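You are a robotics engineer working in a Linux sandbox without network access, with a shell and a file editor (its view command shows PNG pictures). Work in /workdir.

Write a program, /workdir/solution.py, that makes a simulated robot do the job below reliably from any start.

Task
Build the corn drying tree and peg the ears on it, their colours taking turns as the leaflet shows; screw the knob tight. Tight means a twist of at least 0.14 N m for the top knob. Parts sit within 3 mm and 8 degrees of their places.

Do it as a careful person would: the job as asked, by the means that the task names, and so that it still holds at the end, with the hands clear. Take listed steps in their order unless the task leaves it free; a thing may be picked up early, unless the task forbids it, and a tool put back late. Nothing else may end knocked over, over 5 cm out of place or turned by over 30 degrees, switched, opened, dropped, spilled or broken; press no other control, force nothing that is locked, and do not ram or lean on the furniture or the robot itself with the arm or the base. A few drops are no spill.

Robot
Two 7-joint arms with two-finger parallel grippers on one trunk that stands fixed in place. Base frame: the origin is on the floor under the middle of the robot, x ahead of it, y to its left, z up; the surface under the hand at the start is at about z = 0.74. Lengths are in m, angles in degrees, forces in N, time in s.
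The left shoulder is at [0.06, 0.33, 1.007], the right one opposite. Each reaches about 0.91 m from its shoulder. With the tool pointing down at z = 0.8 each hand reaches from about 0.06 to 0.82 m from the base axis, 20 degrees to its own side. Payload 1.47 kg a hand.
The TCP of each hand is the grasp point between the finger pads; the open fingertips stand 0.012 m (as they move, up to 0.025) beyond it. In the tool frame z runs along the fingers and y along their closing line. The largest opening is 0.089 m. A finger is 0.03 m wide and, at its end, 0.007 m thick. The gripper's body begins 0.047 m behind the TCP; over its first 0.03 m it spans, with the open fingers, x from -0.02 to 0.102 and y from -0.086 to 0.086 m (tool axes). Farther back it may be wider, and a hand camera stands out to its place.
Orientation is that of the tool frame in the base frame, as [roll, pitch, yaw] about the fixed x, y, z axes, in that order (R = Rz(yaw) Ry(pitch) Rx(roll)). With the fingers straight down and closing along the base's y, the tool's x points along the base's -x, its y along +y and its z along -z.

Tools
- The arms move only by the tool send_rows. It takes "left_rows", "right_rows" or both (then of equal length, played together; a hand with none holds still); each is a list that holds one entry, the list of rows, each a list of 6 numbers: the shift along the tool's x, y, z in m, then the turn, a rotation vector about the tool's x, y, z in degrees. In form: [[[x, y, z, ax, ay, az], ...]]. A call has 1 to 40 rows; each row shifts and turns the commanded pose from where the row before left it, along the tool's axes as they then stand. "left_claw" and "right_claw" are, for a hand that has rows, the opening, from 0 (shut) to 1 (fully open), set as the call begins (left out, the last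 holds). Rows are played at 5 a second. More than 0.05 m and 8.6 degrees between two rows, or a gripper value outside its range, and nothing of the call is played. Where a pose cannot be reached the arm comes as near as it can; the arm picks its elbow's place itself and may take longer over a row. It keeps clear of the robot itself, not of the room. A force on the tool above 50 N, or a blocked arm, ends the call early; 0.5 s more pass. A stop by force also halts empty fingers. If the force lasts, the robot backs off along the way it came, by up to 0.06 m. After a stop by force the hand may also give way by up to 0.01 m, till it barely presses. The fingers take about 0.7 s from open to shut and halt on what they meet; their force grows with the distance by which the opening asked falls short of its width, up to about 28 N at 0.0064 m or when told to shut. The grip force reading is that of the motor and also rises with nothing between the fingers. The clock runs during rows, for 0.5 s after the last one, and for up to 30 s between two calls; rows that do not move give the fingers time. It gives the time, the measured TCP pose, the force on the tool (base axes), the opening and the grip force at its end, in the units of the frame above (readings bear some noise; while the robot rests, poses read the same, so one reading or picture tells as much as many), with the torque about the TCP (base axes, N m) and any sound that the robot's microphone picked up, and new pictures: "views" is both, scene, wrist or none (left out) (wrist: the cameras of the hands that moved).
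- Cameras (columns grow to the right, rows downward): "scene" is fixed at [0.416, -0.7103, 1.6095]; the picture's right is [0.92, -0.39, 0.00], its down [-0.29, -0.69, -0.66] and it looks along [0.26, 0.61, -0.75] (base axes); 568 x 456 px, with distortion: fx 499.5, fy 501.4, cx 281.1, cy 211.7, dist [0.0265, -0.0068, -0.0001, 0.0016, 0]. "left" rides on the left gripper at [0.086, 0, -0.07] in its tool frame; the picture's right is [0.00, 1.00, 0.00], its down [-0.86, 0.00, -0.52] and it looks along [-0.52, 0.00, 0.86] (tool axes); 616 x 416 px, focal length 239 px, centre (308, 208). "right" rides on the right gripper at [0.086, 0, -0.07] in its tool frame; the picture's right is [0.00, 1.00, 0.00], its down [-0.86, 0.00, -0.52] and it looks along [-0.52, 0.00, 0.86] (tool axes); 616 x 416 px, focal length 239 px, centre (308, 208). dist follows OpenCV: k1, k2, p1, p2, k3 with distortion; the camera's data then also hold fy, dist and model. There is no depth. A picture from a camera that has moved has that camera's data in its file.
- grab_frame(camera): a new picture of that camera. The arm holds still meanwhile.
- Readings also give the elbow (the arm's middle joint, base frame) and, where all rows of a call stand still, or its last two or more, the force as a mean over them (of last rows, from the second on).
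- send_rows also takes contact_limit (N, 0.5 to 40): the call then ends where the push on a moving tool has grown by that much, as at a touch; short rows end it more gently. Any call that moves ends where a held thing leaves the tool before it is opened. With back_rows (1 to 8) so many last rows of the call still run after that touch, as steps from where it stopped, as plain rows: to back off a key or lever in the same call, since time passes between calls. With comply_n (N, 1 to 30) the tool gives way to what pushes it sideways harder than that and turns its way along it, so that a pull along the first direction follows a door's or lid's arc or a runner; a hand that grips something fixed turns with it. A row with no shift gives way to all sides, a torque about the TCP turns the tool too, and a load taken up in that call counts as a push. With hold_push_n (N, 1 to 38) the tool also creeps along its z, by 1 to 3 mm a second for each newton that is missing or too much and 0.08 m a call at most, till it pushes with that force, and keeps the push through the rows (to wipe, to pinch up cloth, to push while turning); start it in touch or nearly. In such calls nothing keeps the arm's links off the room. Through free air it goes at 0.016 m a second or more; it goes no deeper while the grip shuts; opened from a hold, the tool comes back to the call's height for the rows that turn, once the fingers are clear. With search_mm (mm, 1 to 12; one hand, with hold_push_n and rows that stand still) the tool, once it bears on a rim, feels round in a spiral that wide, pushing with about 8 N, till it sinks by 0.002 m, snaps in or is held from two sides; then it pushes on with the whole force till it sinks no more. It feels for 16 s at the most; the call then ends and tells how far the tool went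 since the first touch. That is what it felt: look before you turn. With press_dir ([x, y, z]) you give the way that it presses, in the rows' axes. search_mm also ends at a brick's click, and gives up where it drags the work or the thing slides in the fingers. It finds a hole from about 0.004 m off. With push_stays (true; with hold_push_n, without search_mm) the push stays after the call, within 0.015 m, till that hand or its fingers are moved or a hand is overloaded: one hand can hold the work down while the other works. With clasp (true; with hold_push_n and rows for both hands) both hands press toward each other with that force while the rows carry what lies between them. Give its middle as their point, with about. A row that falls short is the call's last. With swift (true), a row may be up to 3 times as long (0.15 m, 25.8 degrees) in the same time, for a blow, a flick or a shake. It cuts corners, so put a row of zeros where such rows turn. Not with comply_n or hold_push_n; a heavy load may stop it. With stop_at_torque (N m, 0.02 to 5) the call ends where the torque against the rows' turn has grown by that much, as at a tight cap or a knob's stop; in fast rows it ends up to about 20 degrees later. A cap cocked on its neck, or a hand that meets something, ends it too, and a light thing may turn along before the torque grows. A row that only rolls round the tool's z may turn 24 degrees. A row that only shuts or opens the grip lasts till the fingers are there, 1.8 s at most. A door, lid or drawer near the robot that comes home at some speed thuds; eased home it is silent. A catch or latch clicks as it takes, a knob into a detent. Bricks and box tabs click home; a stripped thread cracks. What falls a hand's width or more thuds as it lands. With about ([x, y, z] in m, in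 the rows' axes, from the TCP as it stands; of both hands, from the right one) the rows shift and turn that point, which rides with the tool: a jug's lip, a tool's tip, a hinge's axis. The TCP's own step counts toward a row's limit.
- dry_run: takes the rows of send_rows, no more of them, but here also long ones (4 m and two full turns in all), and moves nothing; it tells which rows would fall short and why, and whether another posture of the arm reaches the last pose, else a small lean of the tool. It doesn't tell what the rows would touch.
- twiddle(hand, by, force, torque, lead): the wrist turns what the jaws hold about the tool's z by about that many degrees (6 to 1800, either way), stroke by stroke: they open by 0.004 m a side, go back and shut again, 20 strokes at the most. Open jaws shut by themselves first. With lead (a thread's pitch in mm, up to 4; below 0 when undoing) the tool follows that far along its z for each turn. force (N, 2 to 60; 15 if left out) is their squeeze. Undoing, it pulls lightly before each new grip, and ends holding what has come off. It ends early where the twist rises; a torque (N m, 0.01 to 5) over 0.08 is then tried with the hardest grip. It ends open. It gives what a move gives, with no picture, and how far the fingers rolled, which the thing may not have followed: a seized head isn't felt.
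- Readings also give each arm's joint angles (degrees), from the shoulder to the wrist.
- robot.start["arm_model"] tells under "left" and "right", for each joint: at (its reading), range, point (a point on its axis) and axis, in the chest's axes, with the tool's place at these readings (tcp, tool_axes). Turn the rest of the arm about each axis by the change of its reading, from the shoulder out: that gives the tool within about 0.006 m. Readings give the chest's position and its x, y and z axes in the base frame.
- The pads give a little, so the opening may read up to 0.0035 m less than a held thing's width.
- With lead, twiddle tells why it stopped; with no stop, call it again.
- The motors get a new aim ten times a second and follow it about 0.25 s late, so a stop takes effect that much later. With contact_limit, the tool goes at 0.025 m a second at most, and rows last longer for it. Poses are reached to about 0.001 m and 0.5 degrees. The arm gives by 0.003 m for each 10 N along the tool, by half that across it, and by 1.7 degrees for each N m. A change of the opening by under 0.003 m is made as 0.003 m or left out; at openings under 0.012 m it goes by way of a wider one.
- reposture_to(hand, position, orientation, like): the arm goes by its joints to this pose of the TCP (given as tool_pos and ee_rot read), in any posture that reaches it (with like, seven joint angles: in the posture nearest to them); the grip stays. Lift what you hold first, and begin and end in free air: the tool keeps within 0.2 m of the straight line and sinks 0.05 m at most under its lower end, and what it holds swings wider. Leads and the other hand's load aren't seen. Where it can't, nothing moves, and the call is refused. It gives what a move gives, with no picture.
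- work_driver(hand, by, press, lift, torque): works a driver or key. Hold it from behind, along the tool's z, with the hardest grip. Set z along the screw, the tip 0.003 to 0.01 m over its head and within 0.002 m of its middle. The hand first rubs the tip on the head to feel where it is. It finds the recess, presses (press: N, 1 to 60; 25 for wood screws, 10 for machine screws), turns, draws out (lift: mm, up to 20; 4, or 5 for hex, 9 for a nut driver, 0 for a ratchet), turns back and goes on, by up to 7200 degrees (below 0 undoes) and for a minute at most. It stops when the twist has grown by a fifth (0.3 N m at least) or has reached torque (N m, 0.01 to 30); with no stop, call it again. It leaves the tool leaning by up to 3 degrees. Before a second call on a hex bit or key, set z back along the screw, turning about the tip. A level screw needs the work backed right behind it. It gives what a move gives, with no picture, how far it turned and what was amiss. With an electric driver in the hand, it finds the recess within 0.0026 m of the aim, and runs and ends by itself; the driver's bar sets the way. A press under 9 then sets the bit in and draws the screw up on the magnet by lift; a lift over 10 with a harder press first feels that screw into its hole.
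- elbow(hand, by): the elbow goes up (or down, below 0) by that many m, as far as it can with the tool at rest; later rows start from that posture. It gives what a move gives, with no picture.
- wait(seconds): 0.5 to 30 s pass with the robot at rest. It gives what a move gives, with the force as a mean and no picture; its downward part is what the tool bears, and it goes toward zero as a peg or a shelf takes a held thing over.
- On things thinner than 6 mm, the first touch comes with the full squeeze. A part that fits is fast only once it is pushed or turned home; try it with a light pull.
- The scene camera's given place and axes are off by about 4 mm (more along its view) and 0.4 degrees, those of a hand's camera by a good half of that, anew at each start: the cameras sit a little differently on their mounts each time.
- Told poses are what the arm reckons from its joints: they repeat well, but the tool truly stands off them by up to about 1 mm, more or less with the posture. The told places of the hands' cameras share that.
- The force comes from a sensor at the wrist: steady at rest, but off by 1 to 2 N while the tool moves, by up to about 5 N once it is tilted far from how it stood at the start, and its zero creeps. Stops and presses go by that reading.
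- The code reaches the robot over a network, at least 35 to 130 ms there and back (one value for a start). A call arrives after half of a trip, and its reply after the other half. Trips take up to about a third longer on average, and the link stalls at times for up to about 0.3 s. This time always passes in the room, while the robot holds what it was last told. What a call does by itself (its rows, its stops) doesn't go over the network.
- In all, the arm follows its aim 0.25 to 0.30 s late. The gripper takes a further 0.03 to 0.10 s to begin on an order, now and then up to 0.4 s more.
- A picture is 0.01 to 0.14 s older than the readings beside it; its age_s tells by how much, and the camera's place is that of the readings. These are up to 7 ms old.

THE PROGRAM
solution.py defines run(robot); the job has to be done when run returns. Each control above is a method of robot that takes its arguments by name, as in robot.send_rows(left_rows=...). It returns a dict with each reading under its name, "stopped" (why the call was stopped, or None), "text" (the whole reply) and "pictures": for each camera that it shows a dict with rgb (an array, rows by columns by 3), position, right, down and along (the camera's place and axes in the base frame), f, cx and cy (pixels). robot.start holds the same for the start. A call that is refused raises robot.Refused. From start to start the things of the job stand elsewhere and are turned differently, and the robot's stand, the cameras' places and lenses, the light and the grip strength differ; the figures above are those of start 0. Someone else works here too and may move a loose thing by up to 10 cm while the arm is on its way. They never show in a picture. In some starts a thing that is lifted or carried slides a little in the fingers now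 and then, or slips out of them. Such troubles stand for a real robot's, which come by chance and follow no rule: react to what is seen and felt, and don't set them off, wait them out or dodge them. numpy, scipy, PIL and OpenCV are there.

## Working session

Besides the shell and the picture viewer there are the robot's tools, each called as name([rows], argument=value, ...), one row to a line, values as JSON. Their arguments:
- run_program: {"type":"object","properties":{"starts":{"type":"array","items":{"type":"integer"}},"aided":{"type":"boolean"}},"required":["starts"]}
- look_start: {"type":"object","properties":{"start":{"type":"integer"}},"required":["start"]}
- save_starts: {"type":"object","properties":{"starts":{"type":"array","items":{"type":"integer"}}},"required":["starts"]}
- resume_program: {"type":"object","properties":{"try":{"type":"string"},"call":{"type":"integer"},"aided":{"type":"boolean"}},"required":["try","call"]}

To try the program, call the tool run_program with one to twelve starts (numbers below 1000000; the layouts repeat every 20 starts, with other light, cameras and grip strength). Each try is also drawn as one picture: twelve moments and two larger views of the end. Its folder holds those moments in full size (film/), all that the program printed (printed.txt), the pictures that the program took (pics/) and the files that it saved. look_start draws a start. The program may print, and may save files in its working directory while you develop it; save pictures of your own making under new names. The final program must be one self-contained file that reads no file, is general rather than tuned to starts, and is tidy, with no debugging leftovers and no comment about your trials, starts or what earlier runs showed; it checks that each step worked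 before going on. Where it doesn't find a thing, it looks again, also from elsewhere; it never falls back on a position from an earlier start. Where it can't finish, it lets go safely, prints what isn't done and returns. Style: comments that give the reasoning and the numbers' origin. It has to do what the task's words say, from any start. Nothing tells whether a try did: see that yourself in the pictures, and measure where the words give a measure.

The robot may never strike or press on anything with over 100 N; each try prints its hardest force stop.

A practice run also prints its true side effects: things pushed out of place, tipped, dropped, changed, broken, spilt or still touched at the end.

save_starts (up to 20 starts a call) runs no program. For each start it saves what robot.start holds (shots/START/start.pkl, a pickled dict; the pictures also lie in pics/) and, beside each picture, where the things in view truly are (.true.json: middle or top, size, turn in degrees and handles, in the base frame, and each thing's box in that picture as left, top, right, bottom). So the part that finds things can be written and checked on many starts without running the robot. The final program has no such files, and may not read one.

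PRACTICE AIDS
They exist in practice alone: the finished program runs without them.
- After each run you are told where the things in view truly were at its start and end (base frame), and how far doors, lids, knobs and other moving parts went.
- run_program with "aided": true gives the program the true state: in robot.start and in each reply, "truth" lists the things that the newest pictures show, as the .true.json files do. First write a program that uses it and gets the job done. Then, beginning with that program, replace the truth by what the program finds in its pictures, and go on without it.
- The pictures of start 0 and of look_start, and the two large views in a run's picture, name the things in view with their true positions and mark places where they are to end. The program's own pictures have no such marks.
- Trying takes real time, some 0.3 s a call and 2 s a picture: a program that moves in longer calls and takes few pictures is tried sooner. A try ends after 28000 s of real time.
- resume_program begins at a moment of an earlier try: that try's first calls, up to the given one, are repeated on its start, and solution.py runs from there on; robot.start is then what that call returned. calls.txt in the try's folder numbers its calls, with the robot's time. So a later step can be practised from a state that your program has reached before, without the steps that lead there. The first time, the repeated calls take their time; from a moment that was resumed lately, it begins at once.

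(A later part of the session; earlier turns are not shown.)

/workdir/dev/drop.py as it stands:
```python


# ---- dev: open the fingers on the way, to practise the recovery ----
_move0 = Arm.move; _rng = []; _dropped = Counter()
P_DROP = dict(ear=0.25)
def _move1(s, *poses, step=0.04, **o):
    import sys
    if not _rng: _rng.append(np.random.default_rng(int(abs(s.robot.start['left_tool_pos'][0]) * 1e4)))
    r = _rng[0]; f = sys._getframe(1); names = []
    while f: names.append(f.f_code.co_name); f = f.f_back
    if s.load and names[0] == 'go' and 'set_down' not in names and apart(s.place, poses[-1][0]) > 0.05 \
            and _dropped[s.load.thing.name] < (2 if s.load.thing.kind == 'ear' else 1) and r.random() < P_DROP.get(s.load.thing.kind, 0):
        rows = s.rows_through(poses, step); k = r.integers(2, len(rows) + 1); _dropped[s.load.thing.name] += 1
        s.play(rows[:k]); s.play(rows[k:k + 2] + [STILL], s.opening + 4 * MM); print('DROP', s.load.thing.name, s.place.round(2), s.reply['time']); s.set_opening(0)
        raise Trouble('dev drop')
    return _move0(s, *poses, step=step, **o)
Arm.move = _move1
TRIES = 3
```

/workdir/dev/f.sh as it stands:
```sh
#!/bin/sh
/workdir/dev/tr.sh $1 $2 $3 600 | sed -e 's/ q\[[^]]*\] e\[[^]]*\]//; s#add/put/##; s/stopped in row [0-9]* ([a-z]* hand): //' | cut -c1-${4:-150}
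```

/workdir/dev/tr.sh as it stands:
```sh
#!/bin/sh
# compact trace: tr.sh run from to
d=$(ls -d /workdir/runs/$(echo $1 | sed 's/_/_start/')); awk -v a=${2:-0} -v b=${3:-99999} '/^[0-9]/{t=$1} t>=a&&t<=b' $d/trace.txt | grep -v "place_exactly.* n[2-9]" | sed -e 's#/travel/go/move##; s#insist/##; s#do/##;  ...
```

run_program(starts=[60,61,63,65,68,69,74,77], aided=true)

```text
start 60: the program ran to its end; ended at 840 s after 217 calls; force stops 0; side effects: none; picture: runs/011_start60/film.png
truly, at the start (base frame, m): drying tree foot middle [0.616, -0.098, 0.827], turned -176.0 degrees; short spacer middle [0.448, -0.064, 0.754], turned -91.0 degrees; large peg wheel middle [0.538, -0.357, 0.758], turned -91.0 degrees; yellow corn ear middle [0.78, 0.364, 0.772], turned 71.0 degrees; red corn ear middle [0.514, 0.212, 0.776], turned -110.0 degrees; yellow corn ear middle [0.781, 0.256, 0.772], turned 32.0 degrees; red corn ear middle [0.444, 0.369, 0.772], turned -14.0 degrees; yellow corn ear middle [0.462, 0.127, 0.776], turned 112.0 degrees; red corn ear middle [0.595, 0.22, 0.776], turned -90.0 degrees; yellow corn ear middle [0.627, 0.386, 0.772], turned 38.0 degrees; red corn ear middle [0.595, 0.154, 0.776], turned -90.0 degrees; long spacer middle [0.445, -0.177, 0.774], turned -91.0 degrees; small peg wheel middle [0.72, -0.36, 0.758], turned -91.0 degrees; purple corn ear middle [0.784, 0.196, 0.772], turned -3.0 degrees; cream corn ear middle [0.634, 0.295, 0.776], turned 119.0 degrees; purple corn ear middle [0.513, 0.278, 0.776], turned -67.0 degrees
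truly, at the end (base frame, m): drying tree foot middle [0.616, -0.098, 0.827], turned -176.0 degrees; large peg wheel middle [0.616, -0.098, 0.791], turned -70.0 degrees; yellow corn ear middle [0.708, -0.065, 0.817], turned 69.0 degrees; red corn ear middle [0.528, -0.057, 0.816], turned -146.0 degrees; yellow corn ear middle [0.651, -0.19, 0.818], turned -4.0 degrees; yellow corn ear middle [0.582, -0.006, 0.816], turned 105.0 degrees; red corn ear middle [0.576, -0.187, 0.817], turned -116.0 degrees; yellow corn ear middle [0.525, -0.131, 0.817], turned -29.0 degrees; red corn ear middle [0.736, 0.035, 0.754], turned -52.0 degrees; long spacer middle [0.616, -0.098, 0.833], turned -125.0 degrees; small peg wheel middle [0.616, -0.098, 0.877], turned -42.0 degrees; purple corn ear middle [0.671, -0.08, 0.903], turned 31.0 degrees; cream corn ear middle [0.628, -0.041, 0.903], turned 124.0 degrees; purple corn ear middle [0.574, -0.059, 0.903], turned -113.0 degrees; cream corn ear middle [0.562, -0.115, 0.903], turned 112.0 degrees; purple corn ear middle [0.604, -0.154, 0.903], turned -135.0 degrees
DROP red ear [ 0.69 -0.11  0.9 ] 282.2
Mishap: dev drop
Mishap: no red ear can be taken
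Mishap: no red ear can be taken
DROP cream ear [ 0.65 -0.1   0.99] 743.6
Mishap: dev drop
Mishap: no cream ear can be taken
Mishap: no cream ear can be taken
Not done: still to go on the tree: red ear, cream ear.
real 1596 cpu 124 pics 90

start 61: the program ran to its end; ended at 1061 s after 270 calls; force stops 0; side effects: tree large ear3 on the floor; picture: runs/011_start61/film.png
truly, at the start (base frame, m): drying tree foot middle [0.68, 0.007, 0.827], turned 148.0 degrees; short spacer middle [0.498, 0.063, 0.754], turned -86.0 degrees; large peg wheel middle [0.593, -0.278, 0.758], turned -90.0 degrees; yellow corn ear middle [0.775, 0.386, 0.776], turned -90.0 degrees; red corn ear middle [0.626, 0.319, 0.776], turned 145.0 degrees; yellow corn ear middle [0.71, 0.32, 0.776], turned -90.0 degrees; red corn ear middle [0.471, 0.476, 0.772], turned -1.0 degrees; yellow corn ear middle [0.515, 0.254, 0.776], turned -90.0 degrees; red corn ear middle [0.816, 0.452, 0.772], turned -130.0 degrees; yellow corn ear middle [0.68, 0.464, 0.772], turned 134.0 degrees; red corn ear middle [0.645, 0.254, 0.776], turned -90.0 degrees; long spacer middle [0.505, -0.05, 0.774], turned -86.0 degrees; small peg wheel middle [0.775, -0.277, 0.758], turned -90.0 degrees; purple corn ear middle [0.774, 0.292, 0.776], turned -3.0 degrees; cream corn ear middle [0.645, 0.386, 0.776], turned -90.0 degrees; purple corn ear middle [0.535, 0.398, 0.776], turned -142.0 degrees
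truly, at the end (base frame, m): drying tree foot middle [0.656, -0.031, 0.827], turned 148.0 degrees; large peg wheel middle [0.656, -0.031, 0.791], turned -32.0 degrees; yellow corn ear middle [0.752, -0.009, 0.817], turned -156.0 degrees; red corn ear middle [0.604, -0.114, 0.817], turned 161.0 degrees; yellow corn ear middle [0.634, 0.065, 0.817], turned -118.0 degrees; yellow corn ear middle [0.678, -0.126, 0.817], turned -57.0 degrees; red corn ear middle [0.708, 0.052, 0.817], turned -174.0 degrees; yellow corn ear middle [0.561, -0.053, 0.817], turned 81.0 degrees; red corn ear middle [0.572, 0.02, 0.817], turned -159.0 degrees; long spacer middle [0.655, -0.031, 0.833], turned -46.0 degrees; small peg wheel middle [0.655, -0.031, 0.877], turned -76.0 degrees; purple corn ear middle [0.599, -0.016, 0.903], turned -27.0 degrees; cream corn ear middle [0.614, -0.071, 0.903], turned -124.0 degrees; purple corn ear middle [0.696, 0.01, 0.903], turned 107.0 degrees; cream corn ear middle [0.64, 0.024, 0.903], turned -22.0 degrees; purple corn ear middle [0.669, -0.087, 0.903], turned 166.0 degrees
DROP red ear [0.57 0.04 0.9 ] 255.2
Mishap: dev drop
Mishap: no red ear is to be seen
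Mishap: no red ear is to be seen
Mishap: no red ear is to be seen
Not done: still to go on the tree: red ear.
real 1920 cpu 195 pics 125

start 63: the program ran to its end; ended at 1054 s after 255 calls; force stops 5, the hardest at 91 N; side effects: tree small ear3 is still touched; picture: runs/011_start63/film.png
truly, at the start (base frame, m): drying tree foot middle [0.502, 0.068, 0.827], turned -70.0 degrees; short spacer middle [0.304, 0.065, 0.754], turned -91.0 degrees; large peg wheel middle [0.388, -0.26, 0.758], turned -90.0 degrees; yellow corn ear middle [0.586, 0.401, 0.776], turned -37.0 degrees; red corn ear middle [0.312, 0.477, 0.772], turned -66.0 degrees; yellow corn ear middle [0.596, 0.458, 0.772], turned 56.0 degrees; red corn ear middle [0.337, 0.396, 0.776], turned 115.0 degrees; yellow corn ear middle [0.315, 0.254, 0.776], turned -90.0 degrees; red corn ear middle [0.445, 0.32, 0.776], turned -90.0 degrees; yellow corn ear middle [0.501, 0.464, 0.772], turned 93.0 degrees; red corn ear middle [0.365, 0.227, 0.776], turned -157.0 degrees; long spacer middle [0.301, -0.047, 0.774], turned -91.0 degrees; small peg wheel middle [0.57, -0.26, 0.758], turned -90.0 degrees; purple corn ear middle [0.554, 0.293, 0.776], turned 121.0 degrees; cream corn ear middle [0.445, 0.386, 0.776], turned -90.0 degrees; purple corn ear middle [0.398, 0.343, 0.776], turned -72.0 degrees
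truly, at the end (base frame, m): drying tree foot middle [0.502, 0.068, 0.827], turned -70.0 degrees; short spacer middle [0.503, 0.069, 0.767], turned -84.0 degrees; large peg wheel middle [0.503, 0.069, 0.791], turned -64.0 degrees; yellow corn ear middle [0.459, 0.158, 0.815], turned -59.0 degrees; red corn ear middle [0.534, 0.162, 0.816], turned -122.0 degrees; yellow corn ear middle [0.414, 0.027, 0.816], turned -28.0 degrees; yellow corn ear middle [0.517, -0.041, 0.755], turned 135.0 degrees; red corn ear middle [0.41, 0.102, 0.815], turned -114.0 degrees; yellow corn ear middle [0.59, 0.112, 0.818], turned 58.0 degrees; red corn ear middle [0.485, 0.236, 0.759], turned 36.0 degrees; long spacer middle [0.502, 0.068, 0.833], turned -93.0 degrees; small peg wheel middle [0.502, 0.069, 0.877], turned -64.0 degrees; purple corn ear middle [0.445, 0.073, 0.902], turned 57.0 degrees; cream corn ear middle [0.476, 0.122, 0.902], turned -105.0 degrees; purple corn ear middle [0.534, 0.117, 0.903], turned -55.0 degrees; cream corn ear middle [0.459, 0.35, 1.016], turned -178.0 degrees
DROP yellow ear [ 0.54 -0.02  0.91] 188.9
Mishap: dev drop
Mishap: no yellow ear can be taken
Mishap: no yellow ear can be taken
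DROP red ear [0.54 0.08 0.95] 335.5
Mishap: dev drop
Mishap: no red ear can be taken
Mishap: no red ear can be taken
DROP cream ear [0.47 0.15 0.97] 791.0
Mishap: dev drop
DROP cream ear [0.52 0.16 0.96] 869.8
Mishap: dev drop
Mishap: the left hand was stopped: stopped in row 2 (left hand): the force on the tool passed its limit at 64 N (the readings are from after the stop); the commanded pose is now the measured one
Mishap: the left hand was stopped: stopped in row 2 (left hand): the force on the tool passed its limit at 71 N (the readings are from after the stop); the commanded pose is now the measured one
Mishap: no cream ear is to be seen
Mishap: the left hand was stopped: stopped in row 2 (left hand): the force on the tool passed its limit at 91 N (the readings are from after the stop); the commanded pose is now the measured one
Mishap: the left hand was stopped: stopped in row 2 (left hand): the force on the tool passed its limit at 77 N (the readings are from after the stop); the commanded pose is now the measured one
Mishap: the left hand was stopped: stopped in row 2 (left hand): the force on the tool passed its limit at 65 N (the readings are from after the stop); the commanded pose is now the measured one
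Not done: still to go on the tree: yellow ear, red ear, cream ear, cream ear.
real 2000 cpu 285 pics 121

start 65: the program ran to its end; ended at 999 s after 286 calls; force stops 0; side effects: none; picture: runs/011_start65/film.png
truly, at the start (base frame, m): drying tree foot middle [0.641, -0.04, 0.827], turned -86.0 degrees; short spacer middle [0.396, 0.04, 0.754], turned -83.0 degrees; large peg wheel middle [0.488, -0.31, 0.758], turned -90.0 degrees; yellow corn ear middle [0.675, 0.336, 0.776], turned -90.0 degrees; red corn ear middle [0.442, 0.43, 0.772], turned 117.0 degrees; yellow corn ear middle [0.621, 0.229, 0.776], turned -156.0 degrees; red corn ear middle [0.364, 0.369, 0.772], turned -123.0 degrees; yellow corn ear middle [0.662, 0.178, 0.776], turned 107.0 degrees; red corn ear middle [0.726, 0.337, 0.772], turned 59.0 degrees; yellow corn ear middle [0.599, 0.355, 0.776], turned -46.0 degrees; red corn ear middle [0.545, 0.204, 0.776], turned -90.0 degrees; long spacer middle [0.411, -0.072, 0.774], turned -83.0 degrees; small peg wheel middle [0.67, -0.31, 0.758], turned -90.0 degrees; purple corn ear middle [0.675, 0.27, 0.776], turned -90.0 degrees; cream corn ear middle [0.571, 0.444, 0.772], turned -111.0 degrees; purple corn ear middle [0.508, 0.267, 0.776], turned -84.0 degrees
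truly, at the end (base frame, m): drying tree foot middle [0.641, -0.04, 0.827], turned -86.0 degrees; short spacer middle [0.641, -0.04, 0.767], turned -15.0 degrees; large peg wheel middle [0.641, -0.04, 0.791], turned -58.0 degrees; yellow corn ear middle [0.724, 0.011, 0.817], turned -114.0 degrees; yellow corn ear middle [0.558, -0.091, 0.817], turned 180.0 degrees; red corn ear middle [0.664, 0.056, 0.817], turned -158.0 degrees; yellow corn ear middle [0.59, 0.044, 0.817], turned 88.0 degrees; red corn ear middle [0.618, -0.135, 0.817], turned 15.0 degrees; yellow corn ear middle [0.692, -0.123, 0.817], turned 3.0 degrees; red corn ear middle [0.736, -0.062, 0.817], turned -104.0 degrees; long spacer middle [0.641, -0.04, 0.833], turned -93.0 degrees; small peg wheel middle [0.641, -0.04, 0.877], turned -88.0 degrees; purple corn ear middle [0.691, -0.009, 0.903], turned -83.0 degrees; cream corn ear middle [0.638, 0.018, 0.903], turned -93.0 degrees; purple corn ear middle [0.59, -0.013, 0.903], turned -127.0 degrees; cream corn ear middle [0.692, -0.066, 0.903], turned -23.0 degrees
Mishap: the short spacer slipped out of the fingers
DROP yellow ear [0.71 0.05 0.9 ] 140.3
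Mishap: dev drop
DROP red ear [0.62 0.12 0.89] 291.3
Mishap: dev drop
DROP red ear [0.55 0.07 0.88] 382.4
Mishap: dev drop
Mishap: the right hand was stopped: stopped in row 4 (right hand): the held thing left the tool; the commanded pose is now the measured one
DROP purple ear [ 0.64 -0.09  0.99] 822.2
Mishap: dev drop
DROP cream ear [0.52 0.37 0.88] 881.9
Mishap: dev drop
Done: the tree is built, the knob is tight and all ears are pegged.
real 1755 cpu 107 pics 121

start 68: the program ran to its end; ended at 870 s after 237 calls; force stops 0; side effects: none; picture: runs/011_start68/film.png
truly, at the start (base frame, m): drying tree foot middle [0.515, -0.109, 0.827], turned -108.0 degrees; short spacer middle [0.345, -0.038, 0.754], turned -93.0 degrees; large peg wheel middle [0.438, -0.36, 0.758], turned -90.0 degrees; yellow corn ear middle [0.625, 0.258, 0.776], turned -21.0 degrees; red corn ear middle [0.434, 0.349, 0.772], turned -45.0 degrees; yellow corn ear middle [0.606, 0.364, 0.772], turned -103.0 degrees; red corn ear middle [0.328, 0.345, 0.772], turned 91.0 degrees; yellow corn ear middle [0.365, 0.154, 0.776], turned -90.0 degrees; red corn ear middle [0.495, 0.22, 0.776], turned -90.0 degrees; yellow corn ear middle [0.566, 0.267, 0.776], turned -176.0 degrees; red corn ear middle [0.519, 0.147, 0.776], turned -91.0 degrees; long spacer middle [0.339, -0.15, 0.774], turned -93.0 degrees; small peg wheel middle [0.62, -0.36, 0.758], turned -90.0 degrees; purple corn ear middle [0.61, 0.195, 0.776], turned 174.0 degrees; cream corn ear middle [0.542, 0.357, 0.772], turned 98.0 degrees; purple corn ear middle [0.45, 0.237, 0.776], turned -81.0 degrees
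truly, at the end (base frame, m): drying tree foot middle [0.515, -0.109, 0.827], turned -108.0 degrees; large peg wheel middle [0.515, -0.108, 0.791], turned -61.0 degrees; yellow corn ear middle [0.429, -0.155, 0.817], turned -26.0 degrees; red corn ear middle [0.542, -0.014, 0.817], turned -80.0 degrees; yellow corn ear middle [0.601, -0.061, 0.817], turned -147.0 degrees; red corn ear middle [0.488, -0.202, 0.817], turned 63.0 degrees; yellow corn ear middle [0.468, -0.022, 0.817], turned -95.0 degrees; red corn ear middle [0.421, -0.081, 0.817], turned -135.0 degrees; yellow corn ear middle [0.45, -0.029, 0.754], turned 149.0 degrees; red corn ear middle [0.608, -0.136, 0.817], turned -152.0 degrees; long spacer middle [0.516, -0.109, 0.833], turned -135.0 degrees; small peg wheel middle [0.516, -0.108, 0.877], turned -62.0 degrees; purple corn ear middle [0.458, -0.107, 0.903], turned -171.0 degrees; cream corn ear middle [0.488, -0.057, 0.903], turned 33.0 degrees; purple corn ear middle [0.546, -0.06, 0.903], turned -159.0 degrees; cream corn ear middle [0.486, -0.157, 0.903], turned 62.0 degrees
DROP yellow ear [ 0.44 -0.12  0.9 ] 144.9
Mishap: dev drop
DROP yellow ear [0.38 0.12 0.87] 210.3
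Mishap: dev drop
Mishap: no yellow ear can be taken
Mishap: no yellow ear can be taken
Mishap: no yellow ear can be taken
DROP purple ear [0.47 0.18 0.88] 709.1
Mishap: dev drop
Not done: still to go on the tree: yellow ear.
real 1663 cpu 116 pics 100

start 69: the program ran to its end; ended at 1183 s after 336 calls; force stops 2, the hardest at 133 N; side effects: tree small ear3 is still touched; picture: runs/011_start69/film.png
truly, at the start (base frame, m): drying tree foot middle [0.682, -0.176, 0.827], turned -150.0 degrees; short spacer middle [0.438, -0.109, 0.754], turned -86.0 degrees; large peg wheel middle [0.538, -0.471, 0.758], turned -94.0 degrees; yellow corn ear middle [0.725, 0.186, 0.776], turned -90.0 degrees; red corn ear middle [0.45, 0.194, 0.776], turned -11.0 degrees; yellow corn ear middle [0.732, 0.067, 0.776], turned -19.0 degrees; red corn ear middle [0.475, 0.275, 0.772], turned 24.0 degrees; yellow corn ear middle [0.465, 0.054, 0.776], turned -90.0 degrees; red corn ear middle [0.599, 0.094, 0.776], turned -32.0 degrees; yellow corn ear middle [0.589, 0.258, 0.772], turned 40.0 degrees; red corn ear middle [0.609, 0.036, 0.776], turned 64.0 degrees; long spacer middle [0.446, -0.222, 0.774], turned -86.0 degrees; small peg wheel middle [0.719, -0.484, 0.758], turned -94.0 degrees; purple corn ear middle [0.784, 0.173, 0.772], turned -122.0 degrees; cream corn ear middle [0.611, 0.155, 0.776], turned 104.0 degrees; purple corn ear middle [0.47, 0.154, 0.776], turned -129.0 degrees
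truly, at the end (base frame, m): drying tree foot middle [0.599, -0.123, 0.827], turned -163.0 degrees; short spacer middle [0.599, -0.123, 0.767], turned -86.0 degrees; large peg wheel middle [0.599, -0.123, 0.791], turned -61.0 degrees; yellow corn ear middle [0.514, -0.17, 0.817], turned -130.0 degrees; red corn ear middle [0.49, 0.116, 0.759], turned 50.0 degrees; yellow corn ear middle [0.552, -0.037, 0.817], turned -16.0 degrees; red corn ear middle [0.626, -0.028, 0.817], turned -12.0 degrees; yellow corn ear middle [0.558, 0.05, 0.759], turned 1.0 degrees; red corn ear middle [0.573, -0.217, 0.817], turned -23.0 degrees; yellow corn ear middle [0.685, -0.075, 0.817], turned 50.0 degrees; red corn ear middle [0.694, -0.15, 0.817], turned 128.0 degrees; long spacer middle [0.6, -0.123, 0.833], turned -57.0 degrees; small peg wheel middle [0.6, -0.123, 0.877], turned -61.0 degrees; purple corn ear middle [0.658, -0.123, 0.903], turned -107.0 degrees; cream corn ear middle [0.629, -0.073, 0.903], turned 59.0 degrees; purple corn ear middle [0.572, -0.072, 0.903], turned -98.0 degrees
DROP yellow ear [ 0.54 -0.04  0.9 ] 171.6
Mishap: dev drop
Mishap: the yellow ear does not go down to its seat
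Mishap: the yellow ear does not go down to its seat
Mishap: the yellow ear does not go down to its seat
DROP red ear [0.48 0.05 0.88] 355.5
Mishap: dev drop
Mishap: the right hand was stopped: stopped in row 2 (right hand): the force on the tool passed its limit at 78 N (the readings are from after the stop); the commanded pose is now the measured one
Mishap: the right hand was stopped: stopped in row 2 (right hand): the force on the tool passed its limit at 133 N (the readings are from after the stop); the commanded pose is now the measured one
DROP yellow ear [ 0.6  -0.    0.89] 378.4
Mishap: dev drop
DROP red ear [0.54 0.03 0.88] 425.6
Mishap: dev drop
Mishap: the right hand was stopped: stopped in row 4 (right hand): the held thing left the tool; the commanded pose is now the measured one
Mishap: the fingers did not close on the small wheel
Mishap: the right hand was stopped: stopped in row 8 (right hand): the held thing left the tool; the commanded pose is now the measured one
DROP purple ear [0.48 0.13 0.88] 914.0
Mishap: dev drop
DROP cream ear [ 0.59 -0.05  0.99] 1025.9
Mishap: dev drop
DROP cream ear [ 0.54 -0.12  0.99] 1085.9
Mishap: dev drop
Mishap: the right hand fell short of its aim
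Mishap: no cream ear can be taken
Mishap: the right hand fell short of its aim
Mishap: the right hand fell short of its aim
Mishap: the right hand fell short of its aim
Mishap: the right hand fell short of its aim
Not done: still to go on the tree: yellow ear, red ear, cream ear, cream ear.
real 1966 cpu 196 pics 150

start 74: the program ran to its end; ended at 354 s after 58 calls; force stops 2, the hardest at 68 N; side effects: tree large spacer is still touched; picture: runs/011_start74/film.png
truly, at the start (base frame, m): drying tree foot middle [0.589, 0.016, 0.827], turned 177.0 degrees; short spacer middle [0.405, 0.063, 0.754], turned -85.0 degrees; large peg wheel middle [0.492, -0.237, 0.758], turned -92.0 degrees; yellow corn ear middle [0.655, 0.461, 0.772], turned -126.0 degrees; red corn ear middle [0.375, 0.458, 0.772], turned -129.0 degrees; yellow corn ear middle [0.734, 0.381, 0.772], turned 5.0 degrees; red corn ear middle [0.415, 0.386, 0.776], turned -90.0 degrees; yellow corn ear middle [0.415, 0.254, 0.776], turned -90.0 degrees; red corn ear middle [0.543, 0.272, 0.776], turned -147.0 degrees; yellow corn ear middle [0.59, 0.34, 0.776], turned -1.0 degrees; red corn ear middle [0.692, 0.241, 0.776], turned 176.0 degrees; long spacer middle [0.415, -0.049, 0.774], turned -85.0 degrees; small peg wheel middle [0.674, -0.242, 0.758], turned -92.0 degrees; purple corn ear middle [0.64, 0.328, 0.776], turned -27.0 degrees; cream corn ear middle [0.545, 0.386, 0.776], turned -90.0 degrees; purple corn ear middle [0.478, 0.478, 0.772], turned 32.0 degrees
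truly, at the end (base frame, m): drying tree foot middle [0.589, 0.016, 0.827], turned 177.0 degrees; short spacer middle [0.463, 0.351, 1.007], turned -138.0 degrees; large peg wheel middle [0.492, -0.237, 0.758], turned -92.0 degrees; yellow corn ear middle [0.655, 0.461, 0.772], turned -126.0 degrees; yellow corn ear middle [0.734, 0.381, 0.772], turned 5.0 degrees; yellow corn ear middle [0.415, 0.254, 0.776], turned -90.0 degrees; red corn ear middle [0.543, 0.272, 0.776], turned -147.0 degrees; yellow corn ear middle [0.59, 0.34, 0.776], turned -1.0 degrees; red corn ear middle [0.692, 0.241, 0.776], turned 176.0 degrees; long spacer middle [0.415, -0.049, 0.774], turned -85.0 degrees; small peg wheel middle [0.674, -0.242, 0.758], turned -92.0 degrees; purple corn ear middle [0.64, 0.328, 0.776], turned -27.0 degrees; cream corn ear middle [0.545, 0.386, 0.776], turned -90.0 degrees; purple corn ear middle [0.48, 0.254, 0.776], turned -90.0 degrees; cream corn ear middle [0.632, 0.249, 0.776], turned -159.0 degrees; brass collar middle [0.41, 0.007, 0.749], turned -85.0 degrees
Mishap: the left hand was stopped: stopped in row 11 (left hand): the held thing left the tool; the commanded pose is now the measured one
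Mishap: the short spacer is no longer where it was
Mishap: the left hand was stopped: stopped in row 25 (left hand): the force on the tool passed its limit at 68 N (the readings are from after the stop); the commanded pose is now the measured one
Mishap: the left hand was stopped: stopped in row 5 (left hand): the force on the tool passed its limit at 64 N (the readings are from after the stop); the commanded pose is now the measured one
Not done: still to go on the tree: short spacer, large wheel, yellow ear, yellow ear, yellow ear, yellow ear, red ear, red ear, red ear, red ear, long spacer, small wheel, washer, knob, purple ear, purple ear, purple ear, cream ear, cream ear, cream ear.
Not done: the knob is not tight.
real 678 cpu 289 pics 44

start 77: the program ran to its end; ended at 733 s after 193 calls; force stops 1, the hardest at 50 N; side effects: tree large ear5 is still touched; picture: runs/011_start77/film.png
truly, at the start (base frame, m): drying tree foot middle [0.684, -0.128, 0.827], turned 5.0 degrees; short spacer middle [0.447, -0.061, 0.754], turned -81.0 degrees; large peg wheel middle [0.539, -0.428, 0.758], turned -91.0 degrees; yellow corn ear middle [0.71, 0.117, 0.776], turned 141.0 degrees; red corn ear middle [0.578, 0.164, 0.776], turned 163.0 degrees; yellow corn ear middle [0.777, 0.231, 0.772], turned -66.0 degrees; red corn ear middle [0.421, 0.323, 0.772], turned 104.0 degrees; yellow corn ear middle [0.465, 0.104, 0.776], turned -90.0 degrees; red corn ear middle [0.782, 0.129, 0.772], turned 162.0 degrees; yellow corn ear middle [0.66, 0.236, 0.776], turned -90.0 degrees; red corn ear middle [0.607, 0.091, 0.776], turned -146.0 degrees; long spacer middle [0.466, -0.172, 0.774], turned -81.0 degrees; small peg wheel middle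 [0.721, -0.43, 0.758], turned -91.0 degrees; purple corn ear middle [0.72, 0.258, 0.776], turned -91.0 degrees; cream corn ear middle [0.624, 0.313, 0.772], turned -107.0 degrees; purple corn ear middle [0.511, 0.18, 0.776], turned 55.0 degrees
truly, at the end (base frame, m): drying tree foot middle [0.625, -0.095, 0.827], turned 16.0 degrees; short spacer middle [0.625, -0.095, 0.767], turned -82.0 degrees; large peg wheel middle [0.625, -0.095, 0.791], turned -56.0 degrees; yellow corn ear middle [0.706, -0.04, 0.817], turned 88.0 degrees; red corn ear middle [0.594, 0.014, 0.755], turned -139.0 degrees; yellow corn ear middle [0.849, 0.148, 0.755], turned 109.0 degrees; red corn ear middle [0.644, 0.002, 0.817], turned 77.0 degrees; yellow corn ear middle [0.544, -0.149, 0.817], turned -136.0 degrees; red corn ear middle [0.457, 0.35, 1.012], turned -20.0 degrees; yellow corn ear middle [0.691, 0.067, 0.762], turned -26.0 degrees; red corn ear middle [0.605, -0.191, 0.817], turned 178.0 degrees; long spacer middle [0.467, -0.182, 0.774], turned -83.0 degrees; small peg wheel middle [0.721, -0.43, 0.758], turned -91.0 degrees; purple corn ear middle [0.711, 0.255, 0.776], turned -83.0 degrees; cream corn ear middle [0.624, 0.313, 0.772], turned -107.0 degrees; purple corn ear middle [0.519, 0.15, 0.776], turned 61.0 degrees
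DROP yellow ear [0.69 0.03 0.89] 124.7
Mishap: dev drop
DROP yellow ear [0.75 0.13 0.88] 189.2
Mishap: dev drop
Mishap: no yellow ear can be taken
Mishap: no yellow ear can be taken
Mishap: no yellow ear can be taken
Mishap: no yellow ear can be taken
Mishap: no yellow ear can be taken
Mishap: no yellow ear can be taken
DROP red ear [0.75 0.07 0.89] 508.4
Mishap: dev drop
DROP red ear [0.59 0.02 0.92] 571.6
Mishap: dev drop
Mishap: the left hand fell short of its aim
Mishap: the left hand fell short of its aim
Mishap: the left hand fell short of its aim
Mishap: no red ear can be taken
Mishap: the left hand fell short of its aim
Mishap: the left hand fell short of its aim
Mishap: the long spacer is no longer where it was
Mishap: the red ear does not go down to its seat
Mishap: the red ear does not go down to its seat
Mishap: the red ear does not go down to its seat
Not done: still to go on the tree: yellow ear, yellow ear, red ear, red ear, long spacer, small wheel, washer, knob, purple ear, purple ear, purple ear, cream ear, cream ear, cream ear.
Not done: the knob is not tight.
real 1103 cpu 312 pics 101
```

```bash
cd /workdir; dev/tr.sh 011_74 45 360 600 | sed -e 's#add/put/##; s/stopped in row [0-9]* ([a-z]* hand): //' | grep -v look_around | cut -c1-175
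```

```text
61.3 l travel/go/_move1/move [405.3 62. 845. ] h-45 t0 w36.0 F[0.1 0.2 -0.1] q[41,4,-3,134,0,42,-7] e[12,28,130] PIC8 
 fit place_exactly short spacer [404.1 62.5 744. ] d[-0.3 -0.1 0. ] ax[0. 0.] yaw0.0 s0.94 n1
65.1 l add/pick/reach_down/feel [403.6 62.1 777.1] h-45 t0 w36.0 F[0. 0.1 0.1] q[40,14,-2,136,1,30,-8] e[15,25,128] 
66.3 l add/pick/set_opening [403.5 62.2 777.2] h-45 t0 w25.5 F[0. 0.1 0.2] q[40,14,-2,136,1,30,-8] e[15,25,128] 
68.9 l travel/go/_move1/move [589.4 15.6 975.5] h-30 t-0 w0.0 F[0.4 -0.1 0.3] q[37,30,-9,76,5,75,-2] e[22,22,124] PIC9 heard: thud | the held thing left the tool; the commande
## Mishap: the left hand was stopped: the held thing left the tool; the commanded pose is now the measured one
71.4 l travel/go/_move1/move [539.6 70. 1029.7] h0 t10 w88.9 F[-0.1 0.1 0.2] q[43,6,-14,102,-4,64,31] e[13,28,129] PIC10 
74.2 l travel/go/_move1/move [660.3 300.2 1029.9] h0 t20 w88.9 F[0. 0. 0.] q[25,10,-23,102,4,49,0] e[16,31,129] PIC11 
77.1 l travel/go/_move1/move [400.3 279.6 1029.9] h0 t5 w88.9 F[0.1 -0.1 0.2] q[28,-32,-16,136,-10,70,18] e[-3,40,128] PIC12 
79.2 l rest/go/_move1/move [460.1 349.8 1030.2] h0 t0 w88.9 F[-0.1 0.2 0. ] q[27,-17,-26,122,-8,73,4] e[3,37,130] 
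82.4 r travel/go/_move1/move [538.8 -69.2 1030.7] h0 t10 w88.9 F[0. 0.3 -0.1] q[21,6,11,102,-7,64,34] e[13,-29,129] PIC13 
85.2 r travel/go/_move1/move [659.7 -300.2 1030.5] h-0 t20 w88.9 F[-0.4 0.4 -0.4] q[4,9,-1,103,-2,48,4] e[16,-32,129] PIC14 
88.1 r travel/go/_move1/move [399.9 -280.4 1030. ] h0 t5 w88.9 F[0. 0.1 0. ] q[7,-31,2,136,0,70,8] e[-4,-34,129] PIC15 
 fit track foot [588.6 15.3 740. ] d[-0. 0. 0.] ax[0. 0.] yaw0.0 s0.93 n6
 fit confirm short spacer [588.5 14.8 756.6] d[-0.1 -0.5 -0.4] ax[0.7 0.6] yaw-0.0 s0.20 n6
120.9 r travel/go/_move1/move [540. -69.5 1030.8] h50 t10 w88.9 F[0.1 -0.1 -0.2] q[19,6,8,102,3,63,-24] e[13,-30,129] PIC16 
123.7 r travel/go/_move1/move [659.8 -300.8 1031.2] h50 t20 w88.9 F[-0.1 0.3 -0.1] q[0,14,-2,93,19,61,-60] e[18,-33,128] PIC17 
126.6 r travel/go/_move1/move [399.8 -280.1 1029.7] h50 t5 w88.9 F[0.3 -0.1 0.2] q[5,-30,1,135,4,71,-45] e[-4,-34,129] PIC18 
129.7 r rest/go/_move1/move [340.1 -360.2 1030.2] h-0 t0 w88.9 F[0.1 0.1 -0.1] q[-10,-40,3,141,2,79,-8] e[-8,-30,127] 
132.7 l travel/go/_move1/move [539.8 69.2 1029.7] h-50 t10 w88.9 F[-0.1 0.1 0. ] q[40,6,-13,102,6,63,-26] e[13,29,129] PIC19 
135.6 l travel/go/_move1/move [659.9 300. 1029.9] h-50 t20 w88.9 F[0.2 0.2 0.1] q[21,16,-28,93,26,64,-65] e[19,31,128] PIC20 
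138.4 l travel/go/_move1/move [399.9 280.5 1030.1] h-50 t5 w88.9 F[0.2 0.2 0.1] q[26,-31,-16,135,-6,71,-36] e[-3,39,128] PIC21 
 fit track foot [588.4 15.1 740. ] d[-0.3 -0.3 0. ] ax[0. 0.] yaw0.0 s0.94 n12
 fit confirm short spacer [588.7 15.3 756.9] d[0.4 0.2 -0.1] ax[0.2 -0.3] yaw0.0 s0.18 n12
 fit place_exactly long spacer [414.6 -50.5 744. ] d[-0.4 -0.5 0. ] ax[0. 0.] yaw0.0 s0.95 n11
 fit place_exactly washer [409.6 6.3 744. ] d[2.1 1.3 0. ] ax[0. 0.] yaw0.0 s0.88 n12
 fit place_exactly knob [399.7 118.8 744. ] d[-0.3 -1.2 0. ] ax[0. 0.] yaw0.0 s0.87 n10
172.6 l travel/go/_move1/move [576.8 193.2 848.2] h-154 t-20 w35.7 F[-0.1 0.1 0.2] q[33,15,-16,125,-22,28,-117] e[17,27,128] PIC22 
 fit place_exactly short spacer [566.9 192. 754.8] d[-0.4 1.5 0.6] ax[52. 21.5] yaw-7.5 s0.40 n1
## Mishap: the short spacer is no longer where it was
178.3 l travel/go/_move1/move [539.3 69.6 1030.7] h-0 t10 w88.9 F[0.2 0.1 0.3] q[51,7,-22,102,-3,64,30] e[13,28,129] PIC23 
181.2 l travel/go/_move1/move [659.9 300.5 1029.9] h0 t20 w88.9 F[0. 0.1 0.1] q[36,11,-36,102,8,49,-2] e[16,30,129] PIC24 
184.1 l travel/go/_move1/move [398.9 280.4 1029. ] h-0 t5 w88.9 F[0.2 0.2 0.4] q[38,-34,-23,136,-15,71,22] e[-2,42,128] PIC25 
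186.1 l rest/go/_move1/move [460. 350.5 1029.7] h0 t0 w88.9 F[-0.1 0.1 0.3] q[37,-19,-35,122,-11,74,7] e[3,39,130] 
189.3 r travel/go/_move1/move [539.6 -69.2 1029.7] h-0 t10 w88.9 F[-0.2 0.3 -0.1] q[0,7,32,102,-10,64,36] e[14,-30,129] PIC26 
192.2 r travel/go/_move1/move [660.3 -300.4 1030.1] h0 t20 w88.9 F[-0.2 0.4 -0.2] q[-15,10,20,102,-6,49,7] e[16,-34,129] PIC27 
195.0 r travel/go/_move1/move [399. -279.6 1030.5] h0 t5 w88.9 F[0.1 0.3 -0.1] q[-14,-33,18,136,10,70,-1] e[-5,-29,128] PIC28 
 fit track foot [588.6 15.5 740. ] d[0.3 0.4 0. ] ax[0. 0.] yaw0.0 s0.95 n6
 fit confirm short spacer [588.4 14.8 757.6] d[-0.2 -0.7 0.6] ax[0.4 0.6] yaw-0.0 s0.22 n6
227.8 r travel/go/_move1/move [540.1 -70.1 1029.8] h50 t10 w88.9 F[-0.4 0.2 0.1] q[-2,7,30,102,0,63,-22] e[14,-31,129] PIC29 
230.7 r travel/go/_move1/move [660.2 -300. 1029.8] h50 t20 w88.9 F[-0.5 -0.1 0.4] q[-18,15,18,93,12,60,-56] e[18,-35,128] PIC30 
233.5 r travel/go/_move1/move [400.3 -280.4 1030.5] h50 t5 w88.9 F[-0.1 0.3 0.2] q[-19,-32,20,134,15,73,-55] e[-4,-28,128] PIC31 
236.4 r rest/go/_move1/move [340.4 -359.9 1030.1] h0 t0 w88.9 F[-0.1 0.5 0.3] q[-34,-43,20,140,14,81,-21] e[-7,-22,126] 
239.4 l travel/go/_move1/move [540.4 69.3 1029.7] h-50 t10 w88.9 F[-0.1 0.2 0.3] q[50,6,-24,102,8,63,-27] e[13,28,129] PIC32 
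242.3 l travel/go/_move1/move [660.5 299.8 1029.6] h-50 t20 w88.9 F[-0.1 0.2 0.1] q[29,18,-37,92,30,65,-67] e[19,30,127] PIC33 
245.2 l travel/go/_move1/move [400.3 281.3 1030. ] h-50 t5 w88.9 F[0.3 0.1 0.3] q[35,-33,-23,135,-10,72,-33] e[-2,41,128] PIC34 
 fit track foot [588.3 15.1 740. ] d[-0.3 -0.4 0. ] ax[0. 0.] yaw0.0 s0.94 n12
 fit confirm short spacer [588.7 15. 757. ] d[0.4 -0.1 0. ] ax[0.2 -0.8] yaw0.0 s0.21 n12
 fit place_exactly long spacer [414.6 -50.5 744. ] d[-0.4 -0.5 0. ] ax[0. 0.] yaw0.0 s0.95 n11
 fit place_exactly washer [409.6 6.1 744. ] d[2.1 1.1 0. ] ax[0. 0.] yaw0.0 s0.88 n12
 fit place_exactly knob [399.6 118.9 744. ] d[-0.4 1.4 0. ] ax[0. 0.] yaw0.0 s0.87 n10
278.8 l travel/go/_move1/move [539.7 70.4 1029.7] h35 t10 w88.9 F[0.1 0.2 0.1] q[34,10,-2,96,-10,70,70] e[15,27,129] PIC35 
281.6 l travel/go/_move1/move [659.7 301. 1029.8] h35 t20 w88.9 F[0.1 0.2 0.3] q[18,13,-12,97,-13,56,47] e[17,31,128] PIC36 
284.6 l travel/go/_move1/move [399.6 279.6 1030. ] h35 t5 w88.9 F[0.3 0.2 0.2] q[23,-30,-10,135,-9,72,52] e[-3,38,129] PIC37 
287.0 l rest/go/_move1/move [459.8 349.6 1029.8] h0 t0 w88.9 F[0.1 0.2 0.2] q[27,-17,-26,122,-8,73,4] e[3,37,130] 
290.2 r travel/go/_move1/move [540.5 -69.2 1030. ] h-35 t10 w88.9 F[-0.4 0.7 -0.2] q[-87,-25,106,96,17,72,52] e[10,-19,127] PIC38 
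291.5 r travel/go/keep_elbow_up/command [540.5 -69.2 1029.9] h-35 t10 w88.9 F[-0.3 0.5 -0.3] q[-100,-16,125,96,4,70,60] e[12,-23,128] right hand out of reach,approached as far
294.3 r travel/go/_move1/move [660.1 -300.4 1030.3] h-35 t20 w88.9 F[-0.3 0.6 -0.4] q[-122,-21,120,97,7,56,34] e[17,-24,127] PIC39 
297.1 r travel/go/_move1/move [400. -280.3 1030.5] h-35 t5 w88.9 F[-0.2 0.5 0. ] q[-118,40,142,133,-29,80,71] e[1,-49,126] PIC40 
298.5 r travel/go/keep_elbow_up/command [400.1 -280. 1030.5] h-35 t5 w88.9 F[-0.1 0.6 0.1] q[-145,32,161,135,-15,73,57] e[-2,-41,128] right hand out of reach,approached as far
 fit track foot [588.5 15.1 740. ] d[0.2 0. 0. ] ax[0. 0.] yaw0.0 s0.94 n18
 fit confirm short spacer [588.8 15.1 756.3] d[0.3 0. -0.7] ax[0.1 -0.9] yaw0.0 s0.19 n18
 fit place_exactly short spacer [584.7 185.3 754.3] d[-0.3 -1. -0.5] ax[-24.8 51.6] yaw-4.3 s0.88 n12
 fit place_exactly large wheel [491.9 -238.4 744. ] d[-0.6 -0.9 0. ] ax[0. 0.] yaw43.5 s0.90 n12
 fit place_exactly yellow ear [589.8 338.7 744. ] d[-0.2 -1.3 0. ] ax[0. 0.] yaw0.0 s0.97 n10
 fit place_exactly yellow ear [415.1 253.2 744. ] d[0.1 0.7 0. ] ax[0. 0.] yaw0.0 s0.97 n11
 fit place_exactly red ear [692.2 239.1 744. ] d[-0.3 -0.9 0. ] ax[0. 0.] yaw0.0 s0.95 n12
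 fit place_exactly red ear [543.1 270.2 744. ] d[0.6 0.2 0. ] ax[0. 0.] yaw0.0 s0.97 n12
 fit place_exactly long spacer [414.8 -50.2 744. ] d[-0.2 -0.2 0. ] ax[0. 0.] yaw0.0 s0.95 n16
 fit place_exactly small wheel [673.9 -243.6 744. ] d[1.4 -1.1 0. ] ax[0. 0.] yaw28.3 s0.91 n12
 fit place_exactly washer [409.7 6.3 744. ] d[2.2 1.3 0. ] ax[0. 0.] yaw0.0 s0.89 n17
 fit place_exactly knob [399.7 119. 744. ] d[-0.3 -1. 0. ] ax[0. 0.] yaw0.0 s0.88 n14
 fit place_exactly purple ear [480.2 253. 744. ] d[0.2 0.5 0. ] ax[0. 0.] yaw0.0 s0.98 n12
 fit place_exactly purple ear [639.8 326.2 744. ] d[-0.2 -1.3 0. ] ax[0. 0.] yaw0.0 s0.94 n11
 fit place_exactly cream ear [632.1 247.4 744. ] d[-0.4 -0.1 0. ] ax[0. 0.] yaw0.0 s0.89 n12
330.9 r rest/go/_move1/move [339.8 -359.6 1029.6] h-0 t-0 w88.9 F[-0.1 0.4 0.2] q[-136,51,146,139,-26,87,22] e[-6,-49,123] 
332.2 r rest/go/keep_elbow_up/command [339.8 -359.3 1029.6] h-0 t-0 w88.9 F[0.1 0.7 0.1] q[-167,41,166,140,-9,80,4] e[-9,-38,126] right hand out of reach,approached as far as 
335.5 l travel/go/_move1/move [581.4 192.1 848.4] h-64 t-20 w35.7 F[0.3 0.3 0.2] q[36,33,-19,93,-4,70,-44] e[23,23,123] PIC41 
 fit place_exactly short spacer [584.1 185. 752.8] d[0.4 -0.4 -1.5] ax[-23.4 51.9] yaw-5.6 s0.89 n1
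339.5 l stand_within_reach/pick/reach_down/feel [581.6 191.8 774. ] h-64 t-20 w35.7 F[-0.3 0.4 2.4] q[35,40,-18,95,-3,61,-43] e[26,21,120] 
340.5 l add/stand_within_reach/pick/set_opening [581.3 191.8 774.2] h-64 t-20 w25.5 F[1.3 -0.2 2.2] q[35,40,-18,95,-3,61,-43] e[25,22,120] 
346.0 l travel/go/_move1/move [410.3 66.7 855.8] h-162 t-95 w25.5 F[1.1 0.4 1.9] q[86,33,-13,136,-87,88,-10] e[9,13,123] PIC42 left hand out of reach,approached as far as the 
## Mishap: the left hand was stopped: the force on the tool passed its limit at 68 N (the readings are from after the stop); the commanded pose is now the measured one
347.6 l travel/go/_move1/move [404.5 61.5 859.8] h-166 t-98 w25.5 F[0.5 0.8 3.4] q[87,33,-13,138,-90,90,-8] e[8,13,122] PIC43 left hand out of reach,approached as far as the a
## Mishap: the left hand was stopped: the force on the tool passed its limit at 64 N (the readings are from after the stop); the commanded pose is now the measured one
354.1 l rest/go/_move1/move [459.4 350.1 1029.2] h0 t-0 w25.2 F[0.2 0.2 0.1] q[39,-20,-37,122,-12,74,8] e[3,39,130] stops so far: 2,the hardest at 68 N
## Not done: still to go on the tree: short spacer,large wheel,yellow ear,yellow ear,yellow ear,yellow ear,red ear,red ear,red ear,red ear,long spacer,small wheel,washer,knob,
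## Not done: the knob is not tight.
## real 678 cpu 289 pics 44
```

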